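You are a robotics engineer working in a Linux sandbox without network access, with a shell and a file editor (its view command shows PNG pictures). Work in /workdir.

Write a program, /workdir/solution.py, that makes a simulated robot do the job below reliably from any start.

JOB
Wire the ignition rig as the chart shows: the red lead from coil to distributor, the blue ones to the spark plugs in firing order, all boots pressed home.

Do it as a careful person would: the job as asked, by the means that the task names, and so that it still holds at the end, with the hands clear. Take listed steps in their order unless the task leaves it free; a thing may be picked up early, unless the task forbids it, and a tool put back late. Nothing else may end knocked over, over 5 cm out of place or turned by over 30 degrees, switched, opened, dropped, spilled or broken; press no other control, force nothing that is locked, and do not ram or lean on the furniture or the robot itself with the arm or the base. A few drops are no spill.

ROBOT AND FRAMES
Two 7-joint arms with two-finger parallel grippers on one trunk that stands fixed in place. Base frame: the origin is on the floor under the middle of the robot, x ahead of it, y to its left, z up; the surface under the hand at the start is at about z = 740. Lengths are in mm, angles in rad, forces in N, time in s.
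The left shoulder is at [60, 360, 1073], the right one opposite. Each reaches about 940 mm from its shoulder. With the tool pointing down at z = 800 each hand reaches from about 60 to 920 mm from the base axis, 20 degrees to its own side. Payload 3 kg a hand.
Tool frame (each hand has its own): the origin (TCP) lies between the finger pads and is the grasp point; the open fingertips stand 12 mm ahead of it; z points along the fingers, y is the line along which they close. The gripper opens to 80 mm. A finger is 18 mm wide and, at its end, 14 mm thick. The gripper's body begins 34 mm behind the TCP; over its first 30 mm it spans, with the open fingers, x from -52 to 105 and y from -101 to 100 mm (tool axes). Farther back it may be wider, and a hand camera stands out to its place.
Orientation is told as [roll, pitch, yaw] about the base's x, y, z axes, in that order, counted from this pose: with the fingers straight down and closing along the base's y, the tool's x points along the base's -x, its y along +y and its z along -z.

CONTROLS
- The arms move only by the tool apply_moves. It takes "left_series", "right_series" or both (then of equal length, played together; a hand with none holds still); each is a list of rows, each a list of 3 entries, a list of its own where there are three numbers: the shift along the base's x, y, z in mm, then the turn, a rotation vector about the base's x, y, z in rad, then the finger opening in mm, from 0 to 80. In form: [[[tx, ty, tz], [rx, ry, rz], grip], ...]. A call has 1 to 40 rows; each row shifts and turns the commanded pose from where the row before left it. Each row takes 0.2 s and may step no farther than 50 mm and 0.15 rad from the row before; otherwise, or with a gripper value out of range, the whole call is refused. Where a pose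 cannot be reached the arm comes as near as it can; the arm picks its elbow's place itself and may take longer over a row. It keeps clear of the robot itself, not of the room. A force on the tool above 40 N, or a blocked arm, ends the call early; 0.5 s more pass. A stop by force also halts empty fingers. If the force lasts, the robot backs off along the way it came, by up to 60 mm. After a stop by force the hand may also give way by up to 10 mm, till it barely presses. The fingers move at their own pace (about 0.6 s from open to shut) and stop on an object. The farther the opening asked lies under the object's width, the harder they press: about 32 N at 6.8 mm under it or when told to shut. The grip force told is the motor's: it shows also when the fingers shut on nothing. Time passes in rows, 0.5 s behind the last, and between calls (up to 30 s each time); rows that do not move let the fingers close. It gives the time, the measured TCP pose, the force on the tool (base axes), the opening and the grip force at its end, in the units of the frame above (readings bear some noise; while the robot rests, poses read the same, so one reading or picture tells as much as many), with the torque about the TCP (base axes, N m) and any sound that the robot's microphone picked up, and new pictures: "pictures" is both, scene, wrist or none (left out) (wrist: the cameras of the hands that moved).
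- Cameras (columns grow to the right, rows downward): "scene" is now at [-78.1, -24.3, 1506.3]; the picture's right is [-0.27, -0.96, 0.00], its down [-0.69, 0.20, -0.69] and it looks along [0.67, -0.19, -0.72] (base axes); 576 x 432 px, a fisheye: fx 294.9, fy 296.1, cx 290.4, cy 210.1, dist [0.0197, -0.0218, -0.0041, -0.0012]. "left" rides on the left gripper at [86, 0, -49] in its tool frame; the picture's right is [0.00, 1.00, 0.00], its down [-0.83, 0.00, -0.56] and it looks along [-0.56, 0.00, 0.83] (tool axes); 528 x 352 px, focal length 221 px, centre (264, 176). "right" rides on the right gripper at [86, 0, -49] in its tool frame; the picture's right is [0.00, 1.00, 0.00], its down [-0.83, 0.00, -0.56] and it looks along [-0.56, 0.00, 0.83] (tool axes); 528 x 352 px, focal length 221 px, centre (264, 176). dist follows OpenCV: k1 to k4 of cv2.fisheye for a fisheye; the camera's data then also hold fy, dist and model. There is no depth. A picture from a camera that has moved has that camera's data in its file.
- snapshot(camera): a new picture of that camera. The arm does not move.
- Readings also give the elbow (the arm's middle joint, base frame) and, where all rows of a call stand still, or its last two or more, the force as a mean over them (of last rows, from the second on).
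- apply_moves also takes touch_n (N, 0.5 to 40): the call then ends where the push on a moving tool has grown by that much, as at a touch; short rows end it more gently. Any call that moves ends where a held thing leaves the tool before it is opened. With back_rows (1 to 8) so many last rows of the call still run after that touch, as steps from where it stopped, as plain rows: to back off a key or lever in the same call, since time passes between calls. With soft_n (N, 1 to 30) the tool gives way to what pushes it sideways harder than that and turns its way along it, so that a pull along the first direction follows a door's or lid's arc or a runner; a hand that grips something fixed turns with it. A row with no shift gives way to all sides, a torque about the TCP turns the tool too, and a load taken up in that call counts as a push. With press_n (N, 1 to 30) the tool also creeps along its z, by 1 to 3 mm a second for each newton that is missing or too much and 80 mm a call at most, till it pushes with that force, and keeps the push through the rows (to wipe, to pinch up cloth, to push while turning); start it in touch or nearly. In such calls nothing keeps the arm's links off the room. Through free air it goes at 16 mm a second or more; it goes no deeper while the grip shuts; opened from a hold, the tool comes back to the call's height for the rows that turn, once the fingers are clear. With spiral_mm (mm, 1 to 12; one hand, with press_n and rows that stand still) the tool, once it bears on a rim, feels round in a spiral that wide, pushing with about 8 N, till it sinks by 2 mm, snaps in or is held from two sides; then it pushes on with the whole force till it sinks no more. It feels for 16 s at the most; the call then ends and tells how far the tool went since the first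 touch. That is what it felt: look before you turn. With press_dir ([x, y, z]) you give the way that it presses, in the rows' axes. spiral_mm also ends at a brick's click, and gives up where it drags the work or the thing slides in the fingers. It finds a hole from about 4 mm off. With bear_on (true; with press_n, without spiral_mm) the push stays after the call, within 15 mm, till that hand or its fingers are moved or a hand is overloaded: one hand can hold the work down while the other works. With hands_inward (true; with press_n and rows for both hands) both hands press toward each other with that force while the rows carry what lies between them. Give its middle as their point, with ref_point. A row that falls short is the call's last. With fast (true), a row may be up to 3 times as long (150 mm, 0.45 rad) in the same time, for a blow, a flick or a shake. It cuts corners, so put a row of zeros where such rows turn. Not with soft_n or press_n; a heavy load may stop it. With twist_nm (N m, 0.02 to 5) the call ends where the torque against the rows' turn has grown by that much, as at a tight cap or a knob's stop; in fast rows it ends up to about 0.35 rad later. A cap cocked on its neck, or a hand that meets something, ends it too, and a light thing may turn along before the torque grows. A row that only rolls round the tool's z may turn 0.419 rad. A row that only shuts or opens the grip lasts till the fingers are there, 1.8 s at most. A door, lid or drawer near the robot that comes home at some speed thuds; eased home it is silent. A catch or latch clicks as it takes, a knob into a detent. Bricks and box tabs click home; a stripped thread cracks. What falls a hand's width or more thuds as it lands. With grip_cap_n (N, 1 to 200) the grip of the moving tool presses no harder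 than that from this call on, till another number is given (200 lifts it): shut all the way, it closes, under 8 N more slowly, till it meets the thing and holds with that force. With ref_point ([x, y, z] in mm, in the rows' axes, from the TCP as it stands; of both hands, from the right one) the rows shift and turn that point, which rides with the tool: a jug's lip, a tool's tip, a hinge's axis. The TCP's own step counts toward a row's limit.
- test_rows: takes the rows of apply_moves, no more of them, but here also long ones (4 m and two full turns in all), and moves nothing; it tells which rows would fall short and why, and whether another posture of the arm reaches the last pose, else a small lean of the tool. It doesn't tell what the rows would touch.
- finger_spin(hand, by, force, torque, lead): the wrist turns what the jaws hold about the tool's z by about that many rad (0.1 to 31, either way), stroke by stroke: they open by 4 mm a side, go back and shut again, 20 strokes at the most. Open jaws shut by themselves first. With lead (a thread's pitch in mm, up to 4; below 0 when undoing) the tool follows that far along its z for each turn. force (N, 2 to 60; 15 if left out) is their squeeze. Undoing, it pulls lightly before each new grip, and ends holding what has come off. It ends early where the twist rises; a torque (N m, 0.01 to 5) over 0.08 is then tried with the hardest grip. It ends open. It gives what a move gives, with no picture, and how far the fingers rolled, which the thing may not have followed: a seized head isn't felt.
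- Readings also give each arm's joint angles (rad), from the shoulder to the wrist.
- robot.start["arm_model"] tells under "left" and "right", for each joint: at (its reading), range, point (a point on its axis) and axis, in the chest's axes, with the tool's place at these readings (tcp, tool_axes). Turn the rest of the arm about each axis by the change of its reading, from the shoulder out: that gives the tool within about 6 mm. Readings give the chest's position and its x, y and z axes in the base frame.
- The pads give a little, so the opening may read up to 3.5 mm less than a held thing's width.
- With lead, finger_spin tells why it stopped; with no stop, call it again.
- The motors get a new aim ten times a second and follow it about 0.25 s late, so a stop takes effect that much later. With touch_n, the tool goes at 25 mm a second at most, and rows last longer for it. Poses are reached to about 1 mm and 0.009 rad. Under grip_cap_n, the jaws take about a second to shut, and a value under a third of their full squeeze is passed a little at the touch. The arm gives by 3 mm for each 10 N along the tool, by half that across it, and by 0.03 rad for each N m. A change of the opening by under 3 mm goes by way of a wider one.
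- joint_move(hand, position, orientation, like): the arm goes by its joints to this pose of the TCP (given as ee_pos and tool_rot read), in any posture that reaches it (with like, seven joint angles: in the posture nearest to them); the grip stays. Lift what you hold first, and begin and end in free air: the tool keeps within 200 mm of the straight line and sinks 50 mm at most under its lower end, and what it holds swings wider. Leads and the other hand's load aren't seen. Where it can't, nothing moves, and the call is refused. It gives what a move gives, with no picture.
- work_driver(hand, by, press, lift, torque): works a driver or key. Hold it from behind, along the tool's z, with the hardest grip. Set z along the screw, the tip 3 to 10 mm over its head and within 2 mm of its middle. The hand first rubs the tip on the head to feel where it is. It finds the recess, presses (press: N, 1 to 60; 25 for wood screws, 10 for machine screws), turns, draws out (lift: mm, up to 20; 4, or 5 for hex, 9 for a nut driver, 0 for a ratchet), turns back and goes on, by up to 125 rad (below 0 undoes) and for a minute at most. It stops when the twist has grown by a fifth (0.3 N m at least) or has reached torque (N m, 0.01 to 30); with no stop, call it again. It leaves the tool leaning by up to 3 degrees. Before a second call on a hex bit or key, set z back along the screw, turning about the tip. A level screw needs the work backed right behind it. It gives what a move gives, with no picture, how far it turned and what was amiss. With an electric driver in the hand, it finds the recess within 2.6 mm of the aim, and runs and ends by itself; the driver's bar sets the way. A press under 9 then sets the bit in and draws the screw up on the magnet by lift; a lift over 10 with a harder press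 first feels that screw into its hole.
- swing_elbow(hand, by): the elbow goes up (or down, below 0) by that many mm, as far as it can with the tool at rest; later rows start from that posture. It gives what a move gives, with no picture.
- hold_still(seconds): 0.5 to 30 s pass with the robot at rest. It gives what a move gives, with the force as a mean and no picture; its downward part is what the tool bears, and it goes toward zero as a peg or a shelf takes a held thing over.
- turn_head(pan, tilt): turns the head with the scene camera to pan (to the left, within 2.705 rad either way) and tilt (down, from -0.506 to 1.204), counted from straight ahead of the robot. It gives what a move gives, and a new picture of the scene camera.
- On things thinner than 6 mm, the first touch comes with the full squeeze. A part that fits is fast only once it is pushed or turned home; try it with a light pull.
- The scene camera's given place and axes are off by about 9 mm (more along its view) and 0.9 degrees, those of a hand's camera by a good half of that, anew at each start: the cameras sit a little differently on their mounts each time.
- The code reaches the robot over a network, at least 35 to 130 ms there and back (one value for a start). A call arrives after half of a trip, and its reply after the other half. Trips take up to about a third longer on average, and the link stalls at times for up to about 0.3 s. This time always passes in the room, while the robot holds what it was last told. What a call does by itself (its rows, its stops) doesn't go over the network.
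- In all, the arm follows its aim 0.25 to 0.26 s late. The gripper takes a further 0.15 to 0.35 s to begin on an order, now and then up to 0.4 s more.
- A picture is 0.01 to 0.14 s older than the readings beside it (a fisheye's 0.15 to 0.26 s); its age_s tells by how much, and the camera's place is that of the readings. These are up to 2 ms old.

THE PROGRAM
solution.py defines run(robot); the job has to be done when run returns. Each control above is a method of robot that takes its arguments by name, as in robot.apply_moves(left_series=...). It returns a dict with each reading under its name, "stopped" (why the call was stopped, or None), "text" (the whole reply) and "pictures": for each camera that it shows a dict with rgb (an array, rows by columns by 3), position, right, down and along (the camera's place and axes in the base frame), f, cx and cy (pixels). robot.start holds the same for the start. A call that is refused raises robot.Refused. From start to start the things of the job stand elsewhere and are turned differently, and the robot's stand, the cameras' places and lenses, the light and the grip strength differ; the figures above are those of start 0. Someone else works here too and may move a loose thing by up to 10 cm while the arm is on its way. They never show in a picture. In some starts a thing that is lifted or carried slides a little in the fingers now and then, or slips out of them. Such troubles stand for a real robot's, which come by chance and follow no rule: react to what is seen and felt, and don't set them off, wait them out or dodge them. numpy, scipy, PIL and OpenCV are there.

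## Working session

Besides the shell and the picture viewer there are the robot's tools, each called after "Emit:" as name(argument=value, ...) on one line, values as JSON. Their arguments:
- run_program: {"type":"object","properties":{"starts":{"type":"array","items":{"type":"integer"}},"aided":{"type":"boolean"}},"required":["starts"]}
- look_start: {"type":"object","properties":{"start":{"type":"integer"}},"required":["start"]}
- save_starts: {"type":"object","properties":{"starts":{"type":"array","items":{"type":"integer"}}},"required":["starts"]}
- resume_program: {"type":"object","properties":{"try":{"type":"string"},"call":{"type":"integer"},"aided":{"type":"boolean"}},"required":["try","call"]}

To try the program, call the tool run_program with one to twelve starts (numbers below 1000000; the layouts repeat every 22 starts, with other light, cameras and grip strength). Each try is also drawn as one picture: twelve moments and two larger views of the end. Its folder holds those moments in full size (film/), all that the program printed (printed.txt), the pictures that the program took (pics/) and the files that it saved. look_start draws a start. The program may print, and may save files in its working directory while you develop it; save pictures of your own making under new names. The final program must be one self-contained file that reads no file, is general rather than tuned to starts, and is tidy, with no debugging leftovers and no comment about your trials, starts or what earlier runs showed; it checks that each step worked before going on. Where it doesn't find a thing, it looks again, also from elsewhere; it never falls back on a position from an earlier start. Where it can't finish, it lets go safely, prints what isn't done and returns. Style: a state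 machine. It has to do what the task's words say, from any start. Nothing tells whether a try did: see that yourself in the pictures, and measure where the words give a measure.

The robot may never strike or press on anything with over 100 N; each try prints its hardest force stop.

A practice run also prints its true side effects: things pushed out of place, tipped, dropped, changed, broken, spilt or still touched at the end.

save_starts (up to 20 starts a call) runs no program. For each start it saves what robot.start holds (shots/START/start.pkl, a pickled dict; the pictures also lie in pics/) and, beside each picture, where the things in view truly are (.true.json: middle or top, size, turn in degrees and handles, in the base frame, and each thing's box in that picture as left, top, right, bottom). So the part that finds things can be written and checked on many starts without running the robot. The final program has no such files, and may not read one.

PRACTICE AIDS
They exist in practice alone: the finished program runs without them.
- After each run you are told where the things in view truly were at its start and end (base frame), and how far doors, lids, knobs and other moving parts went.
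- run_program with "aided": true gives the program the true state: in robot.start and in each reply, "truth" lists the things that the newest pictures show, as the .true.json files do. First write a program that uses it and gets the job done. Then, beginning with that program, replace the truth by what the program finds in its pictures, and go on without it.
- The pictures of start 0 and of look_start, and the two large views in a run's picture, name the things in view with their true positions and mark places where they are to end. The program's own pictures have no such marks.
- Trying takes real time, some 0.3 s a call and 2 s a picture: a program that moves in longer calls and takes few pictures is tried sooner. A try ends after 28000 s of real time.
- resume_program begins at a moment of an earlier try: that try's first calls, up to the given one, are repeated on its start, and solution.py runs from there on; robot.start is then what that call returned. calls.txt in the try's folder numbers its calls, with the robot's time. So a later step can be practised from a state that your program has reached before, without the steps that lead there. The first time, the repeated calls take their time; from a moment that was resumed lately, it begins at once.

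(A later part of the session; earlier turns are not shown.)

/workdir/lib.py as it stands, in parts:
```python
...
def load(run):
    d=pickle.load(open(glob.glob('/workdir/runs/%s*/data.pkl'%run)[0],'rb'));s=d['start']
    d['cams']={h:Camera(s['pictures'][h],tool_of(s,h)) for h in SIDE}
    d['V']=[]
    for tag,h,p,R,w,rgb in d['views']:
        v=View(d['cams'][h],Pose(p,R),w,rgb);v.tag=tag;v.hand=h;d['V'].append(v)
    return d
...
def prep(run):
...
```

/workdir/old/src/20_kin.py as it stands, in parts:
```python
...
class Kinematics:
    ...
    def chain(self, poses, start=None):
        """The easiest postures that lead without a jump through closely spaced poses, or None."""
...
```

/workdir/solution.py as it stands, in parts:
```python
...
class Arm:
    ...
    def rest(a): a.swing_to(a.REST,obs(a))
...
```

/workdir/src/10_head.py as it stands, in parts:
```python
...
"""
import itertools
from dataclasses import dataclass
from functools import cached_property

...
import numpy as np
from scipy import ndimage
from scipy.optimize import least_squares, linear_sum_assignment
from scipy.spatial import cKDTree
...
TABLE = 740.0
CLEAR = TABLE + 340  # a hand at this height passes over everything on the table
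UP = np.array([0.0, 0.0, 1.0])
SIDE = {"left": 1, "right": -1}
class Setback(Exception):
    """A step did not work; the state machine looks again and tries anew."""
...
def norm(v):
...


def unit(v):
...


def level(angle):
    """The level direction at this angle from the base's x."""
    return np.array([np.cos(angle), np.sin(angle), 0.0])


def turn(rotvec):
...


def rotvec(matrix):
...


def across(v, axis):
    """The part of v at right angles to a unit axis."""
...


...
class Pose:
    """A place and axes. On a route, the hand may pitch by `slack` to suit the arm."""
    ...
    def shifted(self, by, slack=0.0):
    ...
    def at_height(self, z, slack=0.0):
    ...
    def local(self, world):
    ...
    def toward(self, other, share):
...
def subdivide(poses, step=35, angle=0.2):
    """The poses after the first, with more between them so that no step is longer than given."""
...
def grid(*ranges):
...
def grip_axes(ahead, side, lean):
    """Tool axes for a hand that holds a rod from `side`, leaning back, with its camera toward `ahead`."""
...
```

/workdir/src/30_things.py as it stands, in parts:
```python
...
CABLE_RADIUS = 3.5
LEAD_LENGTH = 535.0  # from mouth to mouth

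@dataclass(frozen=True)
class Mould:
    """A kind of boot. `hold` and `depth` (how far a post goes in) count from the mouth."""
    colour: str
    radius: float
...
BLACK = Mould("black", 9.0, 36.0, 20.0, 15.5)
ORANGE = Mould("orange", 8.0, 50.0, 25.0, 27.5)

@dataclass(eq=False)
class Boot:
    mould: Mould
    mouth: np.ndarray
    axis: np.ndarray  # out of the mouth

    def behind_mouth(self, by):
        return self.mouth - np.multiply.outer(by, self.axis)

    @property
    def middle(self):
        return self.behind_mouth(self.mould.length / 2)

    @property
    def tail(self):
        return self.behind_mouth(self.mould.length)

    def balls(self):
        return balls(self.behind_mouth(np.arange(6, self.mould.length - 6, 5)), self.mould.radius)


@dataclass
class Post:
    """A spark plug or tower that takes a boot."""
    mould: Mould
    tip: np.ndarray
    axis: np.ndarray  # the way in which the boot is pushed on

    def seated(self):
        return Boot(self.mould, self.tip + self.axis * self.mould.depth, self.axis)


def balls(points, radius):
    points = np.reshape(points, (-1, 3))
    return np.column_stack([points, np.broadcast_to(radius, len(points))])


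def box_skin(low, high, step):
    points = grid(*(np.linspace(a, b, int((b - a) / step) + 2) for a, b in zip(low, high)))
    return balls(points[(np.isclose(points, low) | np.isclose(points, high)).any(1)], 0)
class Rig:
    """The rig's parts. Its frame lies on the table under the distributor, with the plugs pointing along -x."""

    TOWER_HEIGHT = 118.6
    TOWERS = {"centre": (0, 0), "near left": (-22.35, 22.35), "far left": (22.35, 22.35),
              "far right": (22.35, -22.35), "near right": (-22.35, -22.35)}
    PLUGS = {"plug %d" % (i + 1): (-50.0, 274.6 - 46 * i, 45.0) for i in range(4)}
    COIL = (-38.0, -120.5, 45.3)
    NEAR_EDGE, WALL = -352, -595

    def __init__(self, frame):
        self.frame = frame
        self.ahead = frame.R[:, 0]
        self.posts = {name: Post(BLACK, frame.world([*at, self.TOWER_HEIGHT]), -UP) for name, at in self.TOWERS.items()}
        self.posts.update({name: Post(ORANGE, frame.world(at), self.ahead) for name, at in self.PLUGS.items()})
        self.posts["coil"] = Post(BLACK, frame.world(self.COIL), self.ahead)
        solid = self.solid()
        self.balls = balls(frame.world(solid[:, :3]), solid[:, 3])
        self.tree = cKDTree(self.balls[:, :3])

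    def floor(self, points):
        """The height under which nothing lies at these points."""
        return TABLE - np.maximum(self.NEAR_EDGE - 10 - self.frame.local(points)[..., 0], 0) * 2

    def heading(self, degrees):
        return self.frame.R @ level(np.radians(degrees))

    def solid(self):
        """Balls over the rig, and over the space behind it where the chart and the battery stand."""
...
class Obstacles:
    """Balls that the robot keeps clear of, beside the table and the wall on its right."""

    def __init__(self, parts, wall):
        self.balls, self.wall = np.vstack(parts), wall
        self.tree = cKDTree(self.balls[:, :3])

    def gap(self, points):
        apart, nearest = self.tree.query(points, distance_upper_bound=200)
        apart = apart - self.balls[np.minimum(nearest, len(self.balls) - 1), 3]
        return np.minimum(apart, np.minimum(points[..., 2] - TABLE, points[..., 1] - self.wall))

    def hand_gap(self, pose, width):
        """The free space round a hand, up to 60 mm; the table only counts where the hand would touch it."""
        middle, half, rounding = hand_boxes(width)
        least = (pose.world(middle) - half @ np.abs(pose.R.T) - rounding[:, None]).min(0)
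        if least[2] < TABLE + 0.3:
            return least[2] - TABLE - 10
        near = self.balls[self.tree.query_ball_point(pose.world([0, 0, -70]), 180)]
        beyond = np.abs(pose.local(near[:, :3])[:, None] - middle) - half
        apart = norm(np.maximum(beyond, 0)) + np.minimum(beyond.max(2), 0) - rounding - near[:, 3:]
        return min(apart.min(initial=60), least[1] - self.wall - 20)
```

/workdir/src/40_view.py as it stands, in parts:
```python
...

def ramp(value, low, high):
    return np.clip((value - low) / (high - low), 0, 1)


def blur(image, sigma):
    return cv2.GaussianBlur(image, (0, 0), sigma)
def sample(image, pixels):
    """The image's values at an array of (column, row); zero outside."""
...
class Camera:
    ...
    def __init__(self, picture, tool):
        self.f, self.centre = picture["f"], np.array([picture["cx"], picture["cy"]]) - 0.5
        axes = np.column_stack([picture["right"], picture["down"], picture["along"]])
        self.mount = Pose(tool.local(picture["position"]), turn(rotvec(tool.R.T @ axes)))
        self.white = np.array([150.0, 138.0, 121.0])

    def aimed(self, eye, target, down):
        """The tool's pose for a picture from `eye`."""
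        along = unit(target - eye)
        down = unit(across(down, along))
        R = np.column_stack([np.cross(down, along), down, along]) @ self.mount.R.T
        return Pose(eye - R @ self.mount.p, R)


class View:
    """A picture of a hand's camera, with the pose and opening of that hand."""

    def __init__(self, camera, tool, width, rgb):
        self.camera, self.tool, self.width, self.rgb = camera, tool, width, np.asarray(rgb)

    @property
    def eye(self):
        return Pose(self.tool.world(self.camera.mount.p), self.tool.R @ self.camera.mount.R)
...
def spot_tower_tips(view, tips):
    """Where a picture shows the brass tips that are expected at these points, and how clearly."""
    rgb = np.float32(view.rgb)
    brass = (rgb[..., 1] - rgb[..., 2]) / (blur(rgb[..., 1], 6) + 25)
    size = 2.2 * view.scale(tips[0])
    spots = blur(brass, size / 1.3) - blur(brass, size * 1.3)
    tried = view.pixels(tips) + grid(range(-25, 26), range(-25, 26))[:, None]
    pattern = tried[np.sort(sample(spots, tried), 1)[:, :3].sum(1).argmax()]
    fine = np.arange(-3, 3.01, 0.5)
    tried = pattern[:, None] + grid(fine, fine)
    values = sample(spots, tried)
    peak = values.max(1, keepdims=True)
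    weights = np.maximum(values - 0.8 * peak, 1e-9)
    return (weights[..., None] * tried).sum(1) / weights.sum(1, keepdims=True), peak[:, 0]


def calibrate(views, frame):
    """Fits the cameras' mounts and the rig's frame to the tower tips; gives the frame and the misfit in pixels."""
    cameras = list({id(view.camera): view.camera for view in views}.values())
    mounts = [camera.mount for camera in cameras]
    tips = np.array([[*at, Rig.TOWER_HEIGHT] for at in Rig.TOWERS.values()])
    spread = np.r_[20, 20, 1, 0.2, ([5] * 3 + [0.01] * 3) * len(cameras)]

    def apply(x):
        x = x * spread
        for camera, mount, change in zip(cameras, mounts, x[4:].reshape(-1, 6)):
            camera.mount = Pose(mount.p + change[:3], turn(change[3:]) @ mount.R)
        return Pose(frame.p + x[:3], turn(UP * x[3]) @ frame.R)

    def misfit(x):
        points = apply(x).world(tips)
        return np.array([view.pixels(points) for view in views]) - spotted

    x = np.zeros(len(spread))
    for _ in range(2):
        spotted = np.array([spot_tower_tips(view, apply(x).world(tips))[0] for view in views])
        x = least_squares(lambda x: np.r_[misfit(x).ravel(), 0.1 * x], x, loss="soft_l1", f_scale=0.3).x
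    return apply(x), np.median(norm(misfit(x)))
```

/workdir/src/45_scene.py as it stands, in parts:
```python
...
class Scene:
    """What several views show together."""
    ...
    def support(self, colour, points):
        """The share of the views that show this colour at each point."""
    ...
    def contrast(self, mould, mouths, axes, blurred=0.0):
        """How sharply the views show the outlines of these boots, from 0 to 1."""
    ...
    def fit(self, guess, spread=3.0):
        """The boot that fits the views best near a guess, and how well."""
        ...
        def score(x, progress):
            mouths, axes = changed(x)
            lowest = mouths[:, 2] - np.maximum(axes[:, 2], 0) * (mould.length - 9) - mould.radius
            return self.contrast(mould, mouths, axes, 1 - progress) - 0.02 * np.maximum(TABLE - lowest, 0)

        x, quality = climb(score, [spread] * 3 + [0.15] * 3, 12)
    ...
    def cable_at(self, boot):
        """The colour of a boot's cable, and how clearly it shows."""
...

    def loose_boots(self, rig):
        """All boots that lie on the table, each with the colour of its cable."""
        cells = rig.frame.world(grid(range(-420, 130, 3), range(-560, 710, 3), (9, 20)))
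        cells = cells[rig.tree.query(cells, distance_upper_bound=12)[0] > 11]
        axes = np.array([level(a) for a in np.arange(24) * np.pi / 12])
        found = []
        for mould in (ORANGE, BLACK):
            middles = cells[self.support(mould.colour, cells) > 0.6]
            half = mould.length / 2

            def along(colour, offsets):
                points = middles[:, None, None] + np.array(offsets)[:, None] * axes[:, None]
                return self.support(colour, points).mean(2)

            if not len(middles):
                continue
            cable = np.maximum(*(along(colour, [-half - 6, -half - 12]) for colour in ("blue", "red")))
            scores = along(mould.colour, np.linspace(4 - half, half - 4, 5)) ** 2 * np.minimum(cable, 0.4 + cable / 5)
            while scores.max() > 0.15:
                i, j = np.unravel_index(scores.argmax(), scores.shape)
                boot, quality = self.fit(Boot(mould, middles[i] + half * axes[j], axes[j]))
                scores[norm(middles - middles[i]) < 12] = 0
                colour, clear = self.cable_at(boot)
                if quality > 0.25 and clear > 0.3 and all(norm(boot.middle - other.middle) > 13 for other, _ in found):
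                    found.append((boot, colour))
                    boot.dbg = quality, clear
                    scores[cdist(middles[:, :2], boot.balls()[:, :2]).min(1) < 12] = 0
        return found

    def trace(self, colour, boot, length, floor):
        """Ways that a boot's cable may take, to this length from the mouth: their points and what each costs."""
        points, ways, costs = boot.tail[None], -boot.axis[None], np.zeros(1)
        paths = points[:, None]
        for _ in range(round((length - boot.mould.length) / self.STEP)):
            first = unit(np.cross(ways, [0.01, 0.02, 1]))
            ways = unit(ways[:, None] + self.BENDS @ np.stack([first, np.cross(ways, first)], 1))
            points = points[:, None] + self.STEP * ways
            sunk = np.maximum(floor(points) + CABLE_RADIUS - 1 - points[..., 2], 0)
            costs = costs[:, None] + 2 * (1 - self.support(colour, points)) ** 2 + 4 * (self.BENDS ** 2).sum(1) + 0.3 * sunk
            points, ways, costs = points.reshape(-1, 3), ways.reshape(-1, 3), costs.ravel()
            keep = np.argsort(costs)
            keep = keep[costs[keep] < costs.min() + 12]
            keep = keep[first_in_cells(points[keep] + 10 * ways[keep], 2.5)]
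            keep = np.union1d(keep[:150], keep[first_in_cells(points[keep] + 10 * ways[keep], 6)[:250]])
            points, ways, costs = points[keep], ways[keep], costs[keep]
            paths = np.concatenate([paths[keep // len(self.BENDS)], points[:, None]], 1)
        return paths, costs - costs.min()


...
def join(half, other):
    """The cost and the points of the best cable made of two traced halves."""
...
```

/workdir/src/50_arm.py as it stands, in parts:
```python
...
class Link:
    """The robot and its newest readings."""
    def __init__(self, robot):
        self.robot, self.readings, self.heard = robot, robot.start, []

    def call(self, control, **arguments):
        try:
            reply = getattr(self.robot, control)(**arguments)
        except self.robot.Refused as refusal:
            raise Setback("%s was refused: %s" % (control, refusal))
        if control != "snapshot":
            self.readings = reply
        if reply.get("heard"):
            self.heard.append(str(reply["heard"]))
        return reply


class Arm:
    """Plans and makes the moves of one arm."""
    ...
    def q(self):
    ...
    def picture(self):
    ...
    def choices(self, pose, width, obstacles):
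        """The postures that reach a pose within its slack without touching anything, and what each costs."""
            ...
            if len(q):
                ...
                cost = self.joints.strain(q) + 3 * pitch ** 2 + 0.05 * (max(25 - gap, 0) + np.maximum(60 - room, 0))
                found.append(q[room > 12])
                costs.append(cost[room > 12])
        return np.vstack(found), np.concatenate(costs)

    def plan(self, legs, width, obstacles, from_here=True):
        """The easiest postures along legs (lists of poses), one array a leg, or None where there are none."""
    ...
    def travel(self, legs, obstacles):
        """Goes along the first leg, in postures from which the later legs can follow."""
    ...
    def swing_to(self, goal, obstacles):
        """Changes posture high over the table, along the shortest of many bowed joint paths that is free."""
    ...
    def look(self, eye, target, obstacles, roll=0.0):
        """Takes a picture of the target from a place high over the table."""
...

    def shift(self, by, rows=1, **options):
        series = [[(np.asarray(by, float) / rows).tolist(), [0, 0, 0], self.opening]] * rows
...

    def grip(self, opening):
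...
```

View /workdir/v/a.png

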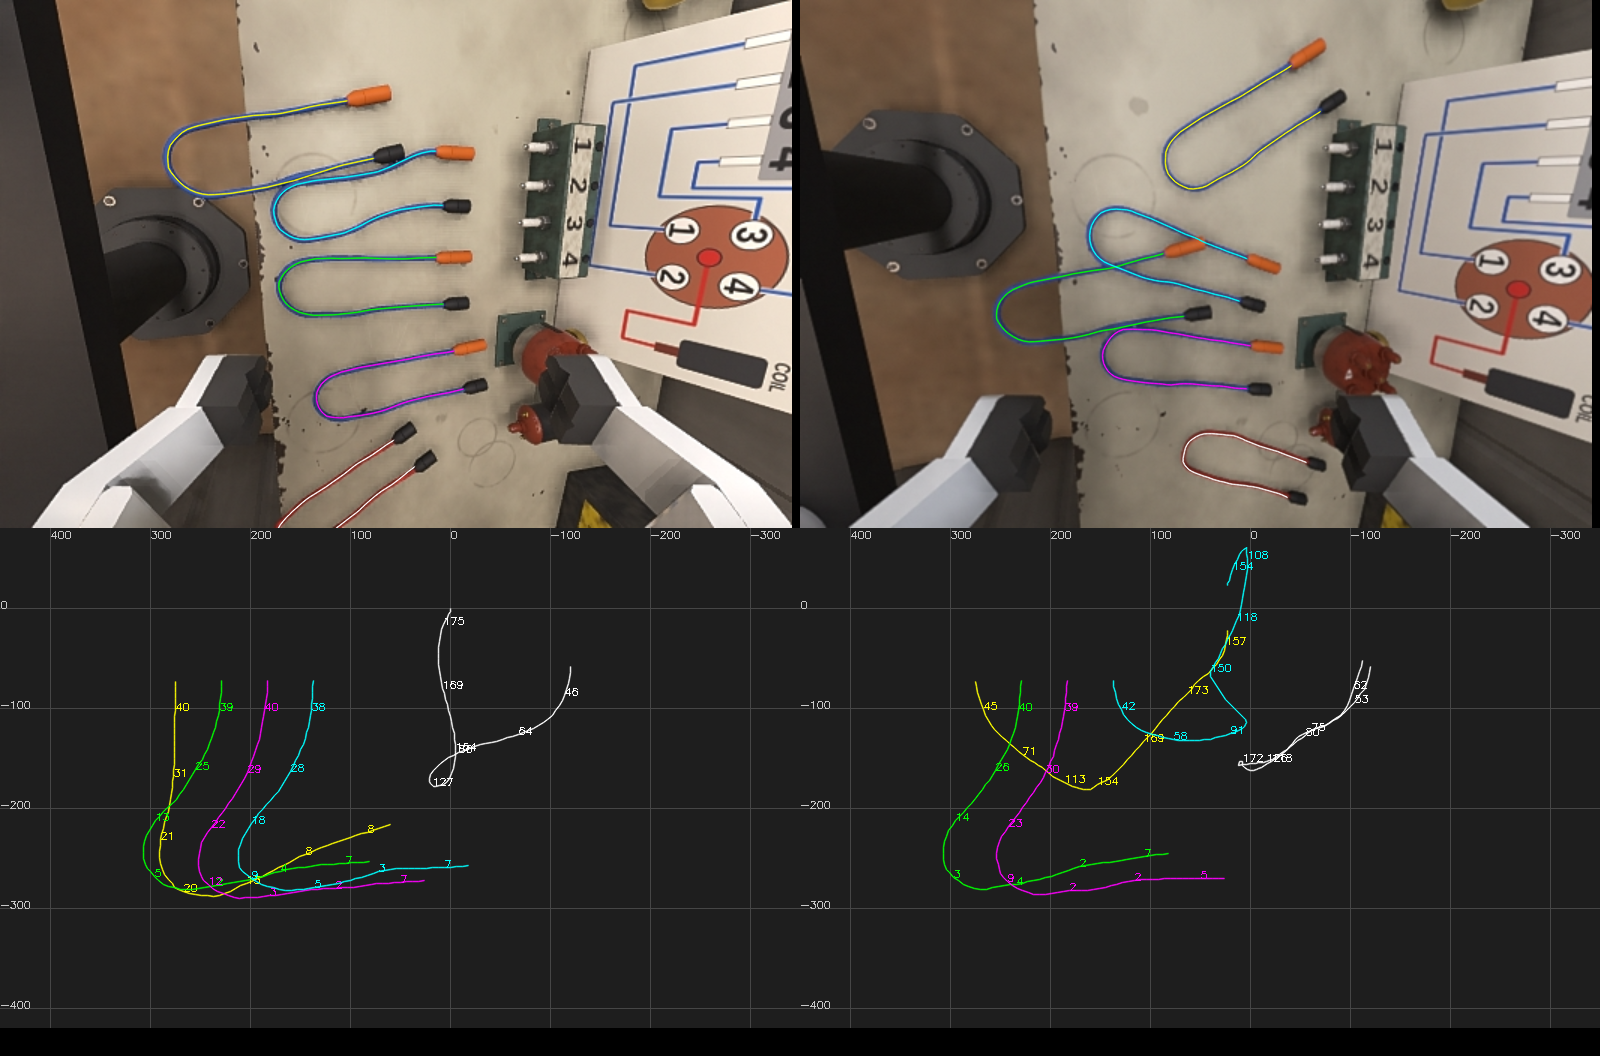

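```bash
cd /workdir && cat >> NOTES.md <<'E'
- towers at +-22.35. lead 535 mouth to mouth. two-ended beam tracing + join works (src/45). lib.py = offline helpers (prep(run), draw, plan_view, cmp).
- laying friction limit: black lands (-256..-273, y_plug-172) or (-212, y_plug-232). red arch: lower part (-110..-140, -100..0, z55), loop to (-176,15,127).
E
python3 - <<'E'
s=open('src/30_things.py').read()
s=s.replace('''    axis: np.ndarray  # out of the mouth
''','''    axis: np.ndarray  # out of the mouth
    post: str = None  # what it sits on
''')
s=s.replace('''@dataclass
class Post:
    """A spark plug or tower that takes a boot."""
''','''@dataclass(eq=False)
class Lead:
    """A lead, taken from one of its ends."""
    colour: str
    boot: Boot
    far_boot: Boot
    path: np.ndarray  # the cable from boot to far_boot

    def reversed(self):
        return Lead(self.colour, self.far_boot, self.boot, self.path[::-1])

    @property
    def posts(self):
        return {self.boot.post, self.far_boot.post} - {None}

    @property
    def curl(self):
        """1 where the far leg of the lead's loop lies left of the near one, -1 where it lies to the right."""
        ways = np.diff(self.path, axis=0)
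        return -np.sign(np.cross(ways[:-1], ways[1:])[:, 2].sum())

    def balls(self):
        """The lead as an obstacle. Where it arches through the air it gives way, so it counts as thinner."""
        give = np.clip(0.3 * (self.path[:, 2] - TABLE - 25), 0, 9)
        return np.vstack([self.boot.balls(), balls(self.path, CABLE_RADIUS - give), self.far_boot.balls()])

    def burden(self, other):
        """How surely the other lead lies on this one, from 0 to 1."""
        mine, theirs = self.balls(), other.balls()
        i, j = np.nonzero(cdist(mine[:, :2], theirs[:, :2]) < np.maximum(mine[:, 3:], theirs[:, 3]) + 2)
        above = theirs[j, 2] - mine[i, 2]
        return min(ramp(above[above < 30], 1, 6).sum() / 3, 1)


@dataclass
class Post:
    """A spark plug or tower that takes a boot."""
    name: str
''')
s=s.replace("self.mould.depth, self.axis)","self.mould.depth, self.axis, self.name)")
i=s.index("        self.posts = {name");j=s.index("        solid = self.solid()")
s=s[:i]+'''        posts = [Post(name, BLACK, frame.world([*at, self.TOWER_HEIGHT]), -UP) for name, at in self.TOWERS.items()]
        posts += [Post(name, ORANGE, frame.world(at), self.ahead) for name, at in self.PLUGS.items()]
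        posts.append(Post("coil", BLACK, frame.world(self.COIL), self.ahead))
        self.posts = {post.name: post for post in posts}
'''+s[j:]
i=s.index('        return TABLE - np.maximum(self.NEAR_EDGE');j=s.index('    def heading')
s=s[:i]+'''        x, y, _ = np.moveaxis(self.frame.local(points), -1, 0)
        chart = np.where(np.abs(y - 160) < 270, 4 * np.maximum(x - 30, 0), 0)
        return TABLE + chart - 2 * np.maximum(self.NEAR_EDGE - 10 - x, 0)

    def hand(self, place, degrees, lean, slack=0.0):
        """The pose of a hand that holds a level boot at this place and heading."""
        return Pose(self.frame.world(place), grip_axes(self.heading(degrees), UP, lean), slack)

'''+s[j:]
s=s.replace('''    """Balls that the robot keeps clear of, beside the table and the wall on its right."""

    def __init__(self, parts, wall):
        self.balls, self.wall = np.vstack(parts), wall
''','''    """Balls that the robot keeps clear of, beside the table and the wall on its right; `soft` ones where it can."""

    def __init__(self, parts, wall, soft=()):
        self.balls, self.wall = np.vstack(parts), wall
        self.soft = Obstacles(soft, wall) if soft else None
''')
open('src/30_things.py','w').write(s)

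s=open('src/40_view.py').read()
s=s.replace('''def ramp(value, low, high):
    return np.clip((value - low) / (high - low), 0, 1)


''','')
s=s.replace('''        return Pose(eye - R @ self.mount.p, R)
''','''        return Pose(eye - R @ self.mount.p, R)

    def balance(self, views, table_points):
        """Learns the table's colour from this camera's views of it."""
        colours = []
        for view in views:
            if view.camera is self:
                pixels = view.pixels(table_points)
                colours.append(sample(np.float32(view.rgb), pixels)[sample(view.unhidden, pixels) == 1])
        self.white = np.median(np.vstack(colours), 0)
''')
s=s.replace(', and how clearly."""\n    rgb','."""\n    rgb').replace(", peak[:, 0]\n","\n").replace("apply(x).world(tips))[0] for","apply(x).world(tips)) for")
open('src/40_view.py','w').write(s)

s=open('src/10_head.py').read()
s=s.replace('''def level(angle):''','''def ramp(value, low, high):
    return np.clip((value - low) / (high - low), 0, 1)


def level(angle):''').replace("import itertools\n","import itertools\nfrom collections import Counter\n").replace("from scipy import ndimage\n","").replace("from functools","from enum import Enum, auto\nfrom functools")
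open('src/10_head.py','w').write(s)

s=open('src/45_scene.py').read()
s=s.replace("                    boot.dbg = quality, clear\n","")
s=s.replace("""            return self.contrast(mould, mouths, axes, 1 - progress) - 0.02 * np.maximum(TABLE - lowest, 0)
""","""            unlikely = 0.03 * np.maximum(TABLE - lowest, 0) + 0.15 * np.abs(axes[:, 2] - guess.axis[2])
            return self.contrast(mould, mouths, axes, 1 - progress) - unlikely
""")
s=s.replace('''    def loose_boots(self, rig):
        """All boots that lie on the table, each with the colour of its cable."""''','''    def distributor(self):
        """The place on the table under the brown cap, and how clearly it shows."""
        xs, ys = np.arange(400, 950, 3), np.arange(-550, 350, 3)
        cells = grid(xs, ys, [TABLE + 85])
        brown = self.support("brown", cells).reshape(len(xs), len(ys))
        radius = 3 * np.hypot(*np.mgrid[-22:23, -22:23])
        disc, ring = radius < 38, (radius > 52) & (radius < 66)
        scores = cv2.filter2D(brown, -1, disc / disc.sum() - ring / ring.sum())
        return cells[scores.argmax()] - 85 * UP, scores.max()

    def loose_boots(self, rig, seated):
        """All boots that lie on the table, each with the colour of its cable."""''')
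s=s.replace("""if quality > 0.25 and clear > 0.3 and all(norm(boot.middle - other.middle) > 13 for other, _ in found):""","""known = seated + [other for other, _ in found]
                if quality > 0.25 and clear > 0.3 and all(norm(boot.middle - other.middle) > 13 for other in known):""")
s=s.replace("""    def trace(self, colour, boot, length, floor):""","""    def pair_up(self, colour, boots, far_boots, floor, doubt):
        \"\"\"The leads that join these boots, each with its cost; doubt(boot, far_boot) adds to a pair's cost.\"\"\"
        if not boots or not far_boots:
            return []
        halves = {boot: self.trace(colour, boot, LEAD_LENGTH / 2, floor) for boot in {*boots, *far_boots}}
        joins = [[join(halves[a], halves[b]) for b in far_boots] for a in boots]
        costs = np.array([[min(cost, 60) + doubt(a, b) for b, (cost, _) in zip(far_boots, row)]
                          for a, row in zip(boots, joins)])
        return [(Lead(colour, boots[i], far_boots[j], joins[i][j][1]), costs[i, j])
                for i, j in zip(*linear_sum_assignment(costs))]

    def follow(self, colour, boot, floor):
        \"\"\"The lead that begins at a boot, with its far boot put where the cable ends.\"\"\"
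        paths, costs = self.trace(colour, boot, LEAD_LENGTH - BLACK.length, floor)
        path = paths[costs.argmin()]
        axis = unit(path[-1] - path[-4])
        return Lead(colour, boot, Boot(BLACK, path[-1] + BLACK.length * axis, axis), path)

    def trace(self, colour, boot, length, floor):""")
open('src/45_scene.py','w').write(s)

s=open('src/50_arm.py').read()
s=s.replace("""                found.append(q[room > 12])
""","""                if obstacles.soft and steps:
                    cost += 0.1 * max(15 - obstacles.soft.hand_gap(pitched, width), 0)
                found.append(q[room > 12])
""")
s=s.replace("self.robot, self.readings, self.heard = robot, robot.start, []","self.robot, self.readings = robot, robot.start").replace("""        if reply.get("heard"):
            self.heard.append(str(reply["heard"]))
""","")
s=s.replace('''    def shift(self, by''','''    def withdraw(self, obstacles):
        """Rises clear of the table and goes to rest."""
        pose = self.pose
        if pose.p[2] < CLEAR - 60:
            route = self.plan([[pose.shifted(UP * 60, 0.25), pose.at_height(CLEAR + 20, 0.7)]], self.width, obstacles)
            if route:
                self.follow(route[0], obstacles)
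            else:
                self.shift(UP * (CLEAR - pose.p[2]), 20)
        self.swing_to(self.REST, obstacles)

    def shift(self, by''')
open('src/50_arm.py','w').write(s)
E
cat > src/60_errands.py <<'E'


# ---------------------------------------------------------------- ways to move a lead

UPRIGHT, LEANING = 0.35, 0.72  # the hand's lean from the boot; towers take the larger one
HANGING = 415  # a lead held this high hangs free of the table


@dataclass
class Hold:
    """A way to grip a lead: by its boot, or by the cable some way `back` from where the boot would be held."""
    lead: Lead
    lean: float
    back: float
    pose: Pose
    opening: float

    @classmethod
    def on_boot(cls, lead, lean):
        boot = lead.boot
        pose = Pose(boot.behind_mouth(boot.mould.hold) + UP * 7.5, grip_axes(boot.axis, UP, lean))
        return cls(lead, lean, 0.0, pose.at_height(max(pose.p[2], TABLE + 16)), 2 * boot.mould.radius + 8)

    @classmethod
    def on_cable(cls, lead, index, lean):
        ahead = unit(across(lead.path[index - 2] - lead.path[index + 2], UP))
        pose = Pose(lead.path[index], grip_axes(ahead, UP, lean))
        height = max(pose.p[2] + 6, TABLE + 0.6 + 12 * np.cos(lean) + 9 * abs(np.sin(lean)))
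        mould = lead.boot.mould
        return cls(lead, lean, mould.length - mould.hold + index * Scene.STEP, pose.at_height(height), 19.0)

    def approach(self):
        aslant = self.pose.shifted(-100 * across(self.pose.R[:, 2], UP))
        return [aslant.at_height(CLEAR + 20, 0.7), aslant.shifted(UP * 150, 0.45),
                self.pose.shifted(UP * 45), self.pose.shifted(UP * 8)]

    def hoist(self):
        above = self.approach()[1]
        return [self.pose.shifted(UP * 45), above, above.at_height(TABLE + HANGING, 0.7)]


@dataclass
class Errand:
    """One pick and place: the hand goes along `legs`, then seats the boot on the post or else lays it down."""
    kind: str
    cost: float
    hand: str
    hold: Hold
    legs: list
    post: Post = None


class Errands:
    """Thinks up errands for the leads as they lie now."""

    # Where a lead's free end is set down on the way to a post: out of the way of the leads that arch up later.
    PARKING = {"coil": (-150, -310), "plug 1": (-220, 55), "plug 2": (-290, -10),
               "plug 3": (-310, -55), "plug 4": (-230, -95)}
    # From which sides a hand can come to a tower, in degrees.
    SIDES = {"centre": (-90, -105), "near left": (90, 105), "far left": (100, 110, 120),
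             "far right": (-95, -110), "near right": (-90, -105)}
    LOOP = np.array([[x, y, 5] for x in range(-235, 26, 10) for y in (0, 35, 70)], float)

    def __init__(self, rig, leads, hard):
        self.rig, self.leads, self.hard = rig, leads, hard

    def others(self, lead):
        return [other.balls() for other in self.leads if lead.boot not in (other.boot, other.far_boot)]

    def crowding(self, hold, own=True):
        """How far the hand would push into leads on its way to a hold; endless where it would touch the rig."""
        poses = [hold.pose] + subdivide([hold.pose] + hold.approach()[2:0:-1], 20)
        if min(self.hard.hand_gap(pose, hold.opening) for pose in poses) < 1.5:
            return np.inf
        mine = hold.lead.balls()
        mine = mine[own & (norm(mine[:, :3] - hold.pose.p) > 40)]
        leads = Obstacles(self.others(hold.lead) + [mine], self.hard.wall)
        return max(2 - min(leads.hand_gap(pose, hold.opening) for pose in poses), 0)

    def holds(self, lead, leans, reach=0):
        """The best holds on a lead's boot and on its cable up to `reach` behind it, each with its cost."""
        options = [(0.5 * rank, Hold.on_boot(lead, lean)) for rank, lean in enumerate(leans)]
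        options += [(2 + index / 10, Hold.on_cable(lead, index, lean))
                    for index in range(3, int(reach / Scene.STEP), 2) for lean in (0.05, UPRIGHT)]
        options = [(cost + self.crowding(hold), hold) for cost, hold in options]
        return sorted((option for option in options if np.isfinite(option[0])), key=lambda option: option[0])[:5]

    def to_post(self, lead, name):
        """Errands that seat the lead's near boot."""
        post = self.rig.posts[name]
        tower = name in self.SIDES
        for cost, hold in self.holds(lead, (LEANING,) if tower else (UPRIGHT, 0.55, LEANING)):
            mouth = hold.pose.local(lead.boot.mouth)
            for rank, side in enumerate(self.SIDES.get(name, [None])):
                R = grip_axes(post.axis, self.rig.heading(side) if tower else UP, hold.lean)
                goal = Pose(post.tip - R @ mouth, R)
                left = side > 0 if tower else name != "coil"
                legs = self.way_to_tower(hold, goal, name) if tower else self.way_to_plug(hold, goal, name)
                yield Errand("seat", cost + 0.3 * rank, "left" if left else "right", hold, legs, post)

    def way_to_plug(self, hold, goal, name):
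        """Lifts the lead off the table, sets its free end down where it is to wait, and goes on to the post."""
        rig, lean = self.rig, hold.lean
        x, y = np.add(self.PARKING[name], (79, -27))
        row = rig.frame.local(goal.p)[1]
        return [hold.hoist() + [rig.hand((x, y, HANGING), -30, lean, 0.45)],
                [rig.hand((x, y, 340), -30, lean, 0.25), rig.hand((x, y + 70, 260), -30, lean, 0.25),
                 rig.hand((-130, row, 160), -15, lean), goal.shifted(40 * (UP - rig.ahead)), goal.shifted(-20 * rig.ahead)]]

    def way_to_tower(self, hold, goal, name):
        if name == "centre":
            return [[hold.pose.shifted(UP * 45), goal.shifted(self.rig.frame.R @ [-120, -60, 80], 0.45),
                     goal.shifted(UP * 50), goal.shifted(UP * 20)]]
        y = self.rig.frame.local(goal.p)[1]
        halfway = Pose(self.rig.frame.world([-150, 20 + 1.5 * y, 260]), hold.pose.toward(goal, 0.5).R, 0.7)
        return [hold.hoist()[:2] + [halfway, goal.shifted(UP * 100, 0.25), goal.shifted(UP * 50), goal.shifted(UP * 20)]]

    def to_side(self, lead):
        """Errands that lay a loose lead beside the rig: a blue one on the left, the red one on the right."""
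        rig, blue = self.rig, lead.colour == "blue"
        taken = cKDTree(np.vstack(self.others(lead) + [rig.balls])[:, :2])
        slots = []
        for x, y, degrees in grid((-20, -60, -100, -140), *((range(180, 631, 15), (30, 45)) if blue else
                                                            (range(-340, -219, 20), (-15, -30)))):
            slot = Pose(rig.frame.world([x, y, 0]), rig.frame.R @ turn(UP * np.radians(degrees)))
            gaps = taken.query(slot.world(np.vstack([[0, 18, 0], self.LOOP * [1, -1, 1]]))[:, :2])[0]
            cost = abs(y - (630 if blue else -260)) / 150 + abs(degrees) / 100 + 0.2 * max(24 - gaps.min(), 0)
            slots.append((cost, slot))
        slots.sort(key=lambda option: option[0])
        for end in (lead, lead.reversed()):
            for cost, hold in self.holds(end, (UPRIGHT, LEANING, 0.05), 150):
                for extra, slot in slots:
                    for hand in SIDE:
                        awkward = 1.5 * (end is not lead) + 3 * (blue != (hand == "left"))
                        yield Errand("aside by cable" if hold.back else "aside", cost + extra - slots[0][0] + awkward,
                                     hand, hold, self.way_to_slot(hold, slot))

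    @staticmethod
    def way_to_slot(hold, slot):
        curl = hold.lead.curl
        R = grip_axes(slot.R[:, 0], UP, hold.lean)
        down = Pose(slot.world([-hold.back, -70 * (curl > 0), 18]), R)
        beyond = down.shifted(slot.R @ [52, -10 * curl, 0])
        return [hold.hoist() + [beyond.at_height(TABLE + HANGING, 0.45)],
                [beyond.at_height(TABLE + 340 - hold.back, 0.25), down.shifted(UP * (190 - hold.back / 2), 0.25),
                 down.shifted(UP * 42), down]]

    def to_free_spot(self, lead):
        """Errands that draw the free end of a half-wired lead to where a leaning hand can take its boot."""
        rig, spots = self.rig, []
        anchor = rig.frame.local(rig.posts[lead.far_boot.post].tip)
        for x, y in grid(range(-235, -59, 25), range(-240, -139, 25)):
            axis = rig.heading(0.3 * x - 20)
            boot = Boot(BLACK, rig.frame.world([anchor[0] + x, anchor[1] + y, BLACK.radius]) + BLACK.hold * axis, axis)
            there = Hold.on_boot(Lead(lead.colour, boot, lead.far_boot, lead.path), LEANING)
            there.lead, there.opening = lead, there.opening + 20
            spots.append((0.3 * self.crowding(there, own=False) + np.hypot(x, y) / 400, boot))
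        spots = sorted(spots, key=lambda option: option[0])[:4]
        for cost, hold in self.holds(lead, (0.05, UPRIGHT), 230):
            for extra, boot in spots:
                down = Pose(boot.behind_mouth(BLACK.hold + hold.back) + UP * 14, grip_axes(boot.axis, UP, hold.lean))
                lift = UP * (45 + hold.back / 3)
                for hand in SIDE:
                    yield Errand("draw by cable" if hold.back else "draw", 4 + 0.6 * cost + extra - spots[0][0], hand,
                                 hold, [[hold.pose.shifted(lift), down.shifted(lift), down]])
E
cat > src/70_job.py <<'E'


# ---------------------------------------------------------------- the state machine

class State(Enum):
    FIND_RIG = auto()
    READ_CHART = auto()
    SURVEY = auto()
    CHOOSE = auto()
    GRASP = auto()
    CARRY = auto()
    SEAT = auto()
    RELEASE = auto()
    RECOVER = auto()
    DONE = auto()


class Job:
    """Looks at the whole table, does the next errand, and so on until the rig is wired."""

    MOST_SETBACKS, MOST_ERRANDS = 25, 45
    # Places over the table, in the rig's frame, from which it is surveyed: the usual ones, then two more sets.
    OUTLOOKS = [{"left": [(-30, 70), (-290, 190), (-60, 320), (-290, 470), (-60, 580)],
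                 "right": [(-250, 30), (-30, -70), (-260, -250)]},
                {"left": [(-170, 20), (-20, 200), (-220, 350), (-200, 620)], "right": [(-150, -130), (-40, -340)]},
                {"left": [(-300, 80), (-150, 230), (-20, 450)], "right": [(-90, 60), (-300, -110), (-170, -380)]}]

    def __init__(self, robot):
        self.link = Link(robot)
        self.arms = {name: Arm(self.link, name) for name in SIDE}
        self.head = balls(robot.start["pictures"]["scene"]["position"] + 110 * unit(grid(*[(-1, -0.3, 0.3, 1)] * 3)), 0)
        self.rig = self.scene = self.errand = self.route = self.held = None
        self.wiring = {"coil": "centre"}  # the tower for each other post, in the order of the work
        self.seated, self.leads, self.last_seen = set(), [], {}
        self.tried, self.setbacks, self.errands = Counter(), 0, 0

    def run(self):
        state = State.FIND_RIG
        while state is not State.DONE and self.setbacks < self.MOST_SETBACKS + 3:
            try:
                state = getattr(self, state.name.lower())()
            except Setback as setback:
                print("%s: %s" % (state.name.lower(), setback))
                self.setbacks += 1
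                state = State.RECOVER
        undone = ["%s to the %s tower" % pair for pair in self.wiring.items() if not self.seated.issuperset(pair)]
        if len(self.wiring) == 1:
            undone.append("the blue leads")
        print("Not done: " + "; ".join(undone) if undone else "All five leads are wired and pressed home.")

    # -- helpers

    def obstacles(self, arm, carried=None):
        parts = [self.head] + [other.balls() for other in self.arms.values() if arm and other is not arm]
        if self.rig is None:
            return Obstacles(parts, Rig.WALL)
        soft = [lead.balls() for lead in self.leads if carried not in (lead.boot, lead.far_boot)]
        return Obstacles(parts + [self.rig.balls], self.rig.frame.p[1] + Rig.WALL, soft)

    def tour(self, hand, sights):
        """One hand's views for those of the sights (eye, target, roll) that it can get to."""
        arm, views = self.arms[hand], []
        obstacles = self.obstacles(arm)
        if arm.opening < 80:
            arm.grip(80)
        for eye, target, roll in sights:
            try:
                views.append(arm.look(np.array(eye, float), np.array(target, float), obstacles, roll))
            except Setback as setback:
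                print("view left out: %s" % setback)
        arm.swing_to(arm.REST, obstacles)
        return views

    def doubt(self, boot, far_boot):
        """How badly it fits with what has been done and seen so far that two boots belong to one lead."""
        if far_boot.post:
            return -100 if self.wiring.get(boot.post) == far_boot.post else 100
        if boot.post in self.last_seen:
            return min(norm(far_boot.middle - self.last_seen[boot.post]) / 5, 8)
        return 100 if boot is far_boot else 0

    def make_out_leads(self, guess):
        """The leads in the newest survey; with `guess`, also those whose far boot is hidden."""
        scene, rig, leads = self.scene, self.rig, []
        seated = [rig.posts[name].seated() for name in self.seated]
        found = scene.loose_boots(rig, seated)
        for colour, count in (("red", 1), ("blue", 4)):
            boots = [boot for boot, cable in found if cable == colour]
            mine = [boot for boot in seated if (boot.post in ("coil", "centre")) == (colour == "red")]
            boots += [boot for boot in mine if len(boots) + len(mine) <= 2 * count or scene.cable_at(boot)[1] > 0.25]
            near = [boot for boot in boots if (boot.mould is ORANGE if colour == "blue" else boot.post != "centre")]
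            far = [boot for boot in boots if boot.mould is BLACK and boot.post != "coil"]
            pairs = sorted(scene.pair_up(colour, near, far, rig.floor, self.doubt), key=lambda pair: pair[1])
            sure = [lead for lead, cost in pairs[:count] if cost < (45 if guess else 22)]
            if guess:
                lone = sorted(set(near) - {lead.boot for lead in sure}, key=lambda boot: boot.post is None)
                sure += [scene.follow(colour, boot, rig.floor) for boot in lone[:count - len(sure)]]
            leads += sure
        return leads

    def options(self):
        """The errands that would get on with the job."""
        errands = Errands(self.rig, self.leads, self.obstacles(None))
        loose = [lead for lead in self.leads if not lead.posts]
        right_edge = {lead: self.rig.frame.local(lead.balls()[:, :3])[:, 1].min() for lead in loose}
        blue = sorted((lead for lead in loose if lead.colour == "blue"), key=right_edge.get)

        def topmost(wanted):
            """The first of the wanted leads, or a lead that has to come off it first."""
            above = [other for other in loose if other not in wanted and any(lead.burden(other) > 0.5 for lead in wanted)]
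            leads = wanted + above
            return min(leads, key=lambda lead: 0.15 * leads.index(lead)
                       + max([lead.burden(other) for other in loose if other is not lead], default=0))

        if not self.seated:
            in_the_way = [lead for rank, lead in enumerate(blue) if right_edge[lead] < (200 if rank else 60)]
            if in_the_way and self.errands < 7:
                return errands.to_side(topmost(in_the_way))
        for name in ("coil", "centre", "plug 2", "plug 4", "plug 3", "plug 1", *self.wiring.values()):
            if name in self.seated:
                continue
            if name in Rig.TOWERS:
                lead = next(lead for lead in self.leads if self.wiring.get(lead.boot.post) == name).reversed()
                return itertools.chain(errands.to_post(lead, name), errands.to_free_spot(lead))
            wanted = [lead for lead in loose if lead.colour == "red"] if name == "coil" else blue
            lead = topmost(wanted)
            if lead not in wanted:
                return errands.to_side(lead)
            lead = lead.reversed() if name == "coil" and lead.curl > 0 else lead
            return itertools.chain(errands.to_post(lead, name),
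                                   (replace(errand, cost=errand.cost + 4) for errand in errands.to_side(lead)))

    def check_grip(self, arm):
        hold = self.errand.hold
        size = 2 * (CABLE_RADIUS if hold.back else hold.lead.boot.mould.radius)
        if not size - 3.5 < arm.width < size + 2.5:
            raise Setback("the fingers stand %.1f mm apart, not %.0f" % (arm.width, size))

    # -- states

    def find_rig(self):
        self.rig = None
        for arm in sorted(self.arms.values(), key=lambda arm: -arm.side * arm.pose.p[1]):
            arm.swing_to(arm.REST, self.obstacles(arm))
        y = (-110, 60, -280)[self.setbacks % 3]
        views = [view for hand, side in SIDE.items() for view in self.tour(
            hand, [((560, y + side * aside, TABLE + 430), (660, y, TABLE + 50), 0) for aside in (170, 30)])]
        place, clear = Scene(views).distributor()
        if clear < 0.4:
            raise Setback("the distributor is not in sight")
        self.rig = Rig(Pose(place, np.eye(3)))
        sights = [((-10, 10, 290), (0, 0), 1.6), ((-70, 30, 290), (-60, 40), 1.2), ((0, 80, 290), (0, 0), 0.6),
                  ((-20, 20, 290), (-70, 10), 0), ((-50, 40, 300), (0, 0), -0.9), ((-90, 40, 470), (0, -30), 0),
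                  ((-40, 130, 450), (-80, -20), 0.9)]
        for hand, side in SIDE.items():
            views += self.tour(hand, [(place + np.multiply(eye, (1, side, 1)), place + (x, side * y, Rig.TOWER_HEIGHT), roll)
                                      for eye, (x, y), roll in sights])
        for arm in self.arms.values():
            arm.camera.balance(views, place + grid(range(-330, -60, 10), range(-400, 500, 10), [0]))
        corners = place + grid((-40, 40), (-40, 40), [Rig.TOWER_HEIGHT])
        frame, misfit = calibrate([view for view in views if sample(view.unhidden, view.pixels(corners)).all()],
                                  self.rig.frame)
        if misfit > 0.8:
            raise Setback("the towers do not show clearly")
        self.rig = Rig(frame)
        return State.READ_CHART

    def read_chart(self):
        self.wiring.update({"plug 1": "near left", "plug 3": "far left", "plug 4": "far right", "plug 2": "near right"})
        return State.SURVEY

    def survey(self):
        views, world = [], self.rig.frame.world
        for outlooks in self.OUTLOOKS:
            for hand, places in outlooks.items():
                near_only = not views and self.seated.issuperset(Rig.PLUGS)
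                views += self.tour(hand, [(world([x, y, 420]), world([0.3 * x - 105, y - 90 * SIDE[hand], 0]), 0)
                                          for x, y in places if y < 400 or not near_only])
            self.scene = Scene(views)
            leads = self.make_out_leads(guess=outlooks is not self.OUTLOOKS[0])
            if len(leads) == 5:
                self.leads = leads
                self.seated = set().union(*(lead.posts for lead in leads))
                self.last_seen = {lead.boot.post: lead.far_boot.middle for lead in leads if lead.boot.post}
                return State.DONE if len(self.seated) == len(self.rig.posts) else State.CHOOSE
        raise Setback("only %d leads are in sight" % len(leads))

    def choose(self):
        if self.errands >= self.MOST_ERRANDS:
            return State.DONE
        obstacles = {hand: self.obstacles(arm) for hand, arm in self.arms.items()}
        failures = Counter()
        for errand in sorted(self.options(), key=lambda errand: errand.cost + 1.5 * self.tried[errand.kind]):
            arm, hold, key = self.arms[errand.hand], errand.hold, (errand.hand, id(errand.hold))
            if failures[key] >= 4:
                continue
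            ends = [hold.pose] + [leg[-1] for leg in errand.legs]
            if all(len(arm.choices(pose, hold.opening, obstacles[arm.name])[0]) for pose in ends):
                routes = arm.plan([hold.approach()[:3]] + errand.legs, hold.opening, obstacles[arm.name], from_here=False)
                if routes:
                    self.errand, self.route = errand, routes[0]
                    self.tried[errand.kind] += 1
                    self.errands += 1
                    return State.GRASP
                failures[key] += 1
        raise Setback("no hand can take the next lead")

    def grasp(self):
        arm, hold = self.arms[self.errand.hand], self.errand.hold
        lead = hold.lead
        obstacles = self.obstacles(arm, lead.boot)
        arm.grip(hold.opening)
        arm.swing_to(self.route[0], obstacles)
        views = []
        for part in (self.route[:-3], self.route[-3:]):
            arm.follow(part, obstacles)
            views.append(arm.picture())
        pose, self.held = hold.pose, None
        if hold.back:
            near = lead.path[norm(lead.path - pose.p) < 30]
            if Scene(views[1:]).support(lead.colour, near).mean() < 0.5:
                raise Setback("the cable is no longer where it was")
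        else:
            boot, _ = Scene(self.scene.views + views * 2).fit(lead.boot, 2.0)
            if Scene(views[1:]).contrast(boot.mould, boot.mouth[None], boot.axis[None])[0] < 0.25:
                raise Setback("the boot is no longer where it was")
            pose = Hold.on_boot(replace(lead, boot=boot), hold.lean).pose
        arm.place(pose.shifted(UP * 20))
        arm.place(pose)
        arm.grip(0)
        self.check_grip(arm)
        if not hold.back:
            pose = arm.pose
            self.held = Boot(boot.mould, pose.local(boot.mouth) * [1, 0, 1], unit(boot.axis @ pose.R * [1, 0, 1]))
        return State.CARRY

    def carry(self):
        arm, legs = self.arms[self.errand.hand], self.errand.legs
        for done in range(len(legs)):
            arm.travel(legs[done:], self.obstacles(arm, self.errand.hold.lead.boot))
            self.check_grip(arm)
        return State.SEAT if self.errand.post else State.RELEASE

    def seat(self):
        arm, post = self.arms[self.errand.hand], self.errand.post
        R = self.errand.legs[-1][-1].R
        goal = Pose(post.tip - R @ self.held.mouth, R)
        arm.place(goal.shifted(-3 * post.axis))
        reply = arm.shift([0, 0, 0], 5, press_n=20, press_dir=post.axis.tolist(), spiral_mm=5)
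        depth = (arm.pose.p - goal.p) @ post.axis
        if "snap" not in str(reply.get("heard")):
            arm.shift(-(depth + 20) * post.axis, 5)
            raise Setback("the boot does not go home on the %s" % post.name)
        self.seated.add(post.name)
        self.tried.clear()
        return State.RELEASE

    def release(self):
        arm = self.arms[self.errand.hand]
        arm.grip(self.errand.hold.opening - 2)
        arm.shift(-25 * arm.pose.R[:, 2], 3)
        arm.withdraw(self.obstacles(arm, self.errand.hold.lead.boot))
        self.errand = None
        return State.SURVEY

    def recover(self):
        """Lays down what a hand still holds and takes the hands away."""
        errand, self.errand = self.errand, None
        if errand:
            arm, hold = self.arms[errand.hand], errand.hold
            obstacles = self.obstacles(arm, hold.lead.boot)
            if arm.opening == 0 and arm.width > 3 and norm(arm.pose.p - hold.pose.p) > 15:
                way = [hold.pose.shifted(UP * 4)] + list(itertools.chain(*errand.legs))
                nearest = int(np.argmin([norm(pose.p - arm.pose.p) for pose in way]))
                route = arm.plan([way[nearest::-1]], arm.width, obstacles)
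                if route:
                    arm.follow(route[0], obstacles)
        for arm in self.arms.values():
            if arm.opening == 0:
                arm.grip(max(arm.width + 8, 22))
            arm.withdraw(self.obstacles(arm))
        if self.setbacks >= self.MOST_SETBACKS:
            return State.DONE
        return State.SURVEY if len(self.wiring) > 1 else State.FIND_RIG


def run(robot):
    Job(robot).run()
E
sed -i 's/from dataclasses import dataclass$/from dataclasses import dataclass, replace/' src/10_head.py
cat > dev_hook.py <<'E'


# ---- practice instrumentation
import pickle,time
np.set_printoptions(precision=1,suppress=True,linewidth=200)
def run(robot):
    J=Job(robot);out=[];ev=[];tag=['find_rig'];T=[None];n=[0];t0=time.time()
    rel=lambda p:(np.array(p)-J.rig.frame.p).round().astype(int).tolist()
    def true_near(p,col):
        c=[t for t in T[0] or [] if col in t['name'] and 'boot' in t['name']]
        return min(c,key=lambda t:norm(np.array(t['centre'])-p)) if c else None
    call=Link.call
    def call2(self,control,**k):
        r=call(self,control,**k);n[0]+=1
        if control=='snapshot': T[0]=r.get('truth')
        if r.get('heard') or r.get('stopped') or 'press_n' in k: print('     #%d %s heard=%s stopped=%s'%(n[0],control,r.get('heard'),r.get('stopped')))
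        for h in SIDE:
            if control!='snapshot' and norm(np.array(r[h+'_force']))>5: print('     #%d force'%n[0],h,r[h+'_force'],rel(r[h+'_ee_pos']) if J.rig else '')
        return r
    Link.call=call2
    pic=Arm.picture
    def pic2(self):
        v=pic(self);out.append((tag[0],self.name,v.tool.p,v.tool.R,v.width,cv2.imencode('.png',v.rgb)[1],T[0]));return v
    Arm.picture=pic2
    def inhand(label):
        e=J.errand;a=J.arms[e.hand];tag[0]='%s%d'%(label,J.errands);a.picture()
        if J.held:
            ev.append((label,len(out)-1,J.held.mould.colour,J.held.mouth,J.held.axis))
            t=true_near(a.pose.p,J.held.mould.colour)
            if t: print('    %s w %.1f true-held %s tilt %d vs %.0f'%(label,a.width,a.pose.local(t['centre'])-J.held.middle,t['tilt'],np.degrees(np.arccos(abs(a.pose.R@J.held.axis)[2]))))
    def wrap(name):
        f=getattr(Job,name)
        def g(self):
            tag[0]='%s%d'%(name,self.errands);c=time.process_time();k=len(out)
            if name=='survey': ev.append(('state',n[0],set(self.seated),dict(self.last_seen),self.errands))
            at=n[0];r=f(self);c=time.process_time()-c
            if name=='find_rig': print('rig',self.rig.frame.p,np.degrees(rotvec(self.rig.frame.R)[2]).round(2))
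            if name=='survey':
                print('  S%d #%d t%.0f views %d cpu %.0f'%(self.errands,at,self.link.readings['time_s'],len(out)-k,c),' | '.join(l.colour[0]+' '+'-'.join(b.post or '%d,%d,%d@%.0f'%(*rel(b.middle),np.degrees(np.arctan2(b.axis[1],b.axis[0]))) for b in (l.boot,l.far_boot))+('' if l.posts else 'RL'[int(l.curl>0)]) for l in self.leads if len(l.posts)<2))
                ev.append(('leads',self.errands,[(l.colour,l.path,[(b.mould.colour,b.mouth,b.axis,b.post) for b in(l.boot,l.far_boot)]) for l in self.leads]))
                if STOP(self): return State.DONE
            if name=='choose' and r is State.GRASP:
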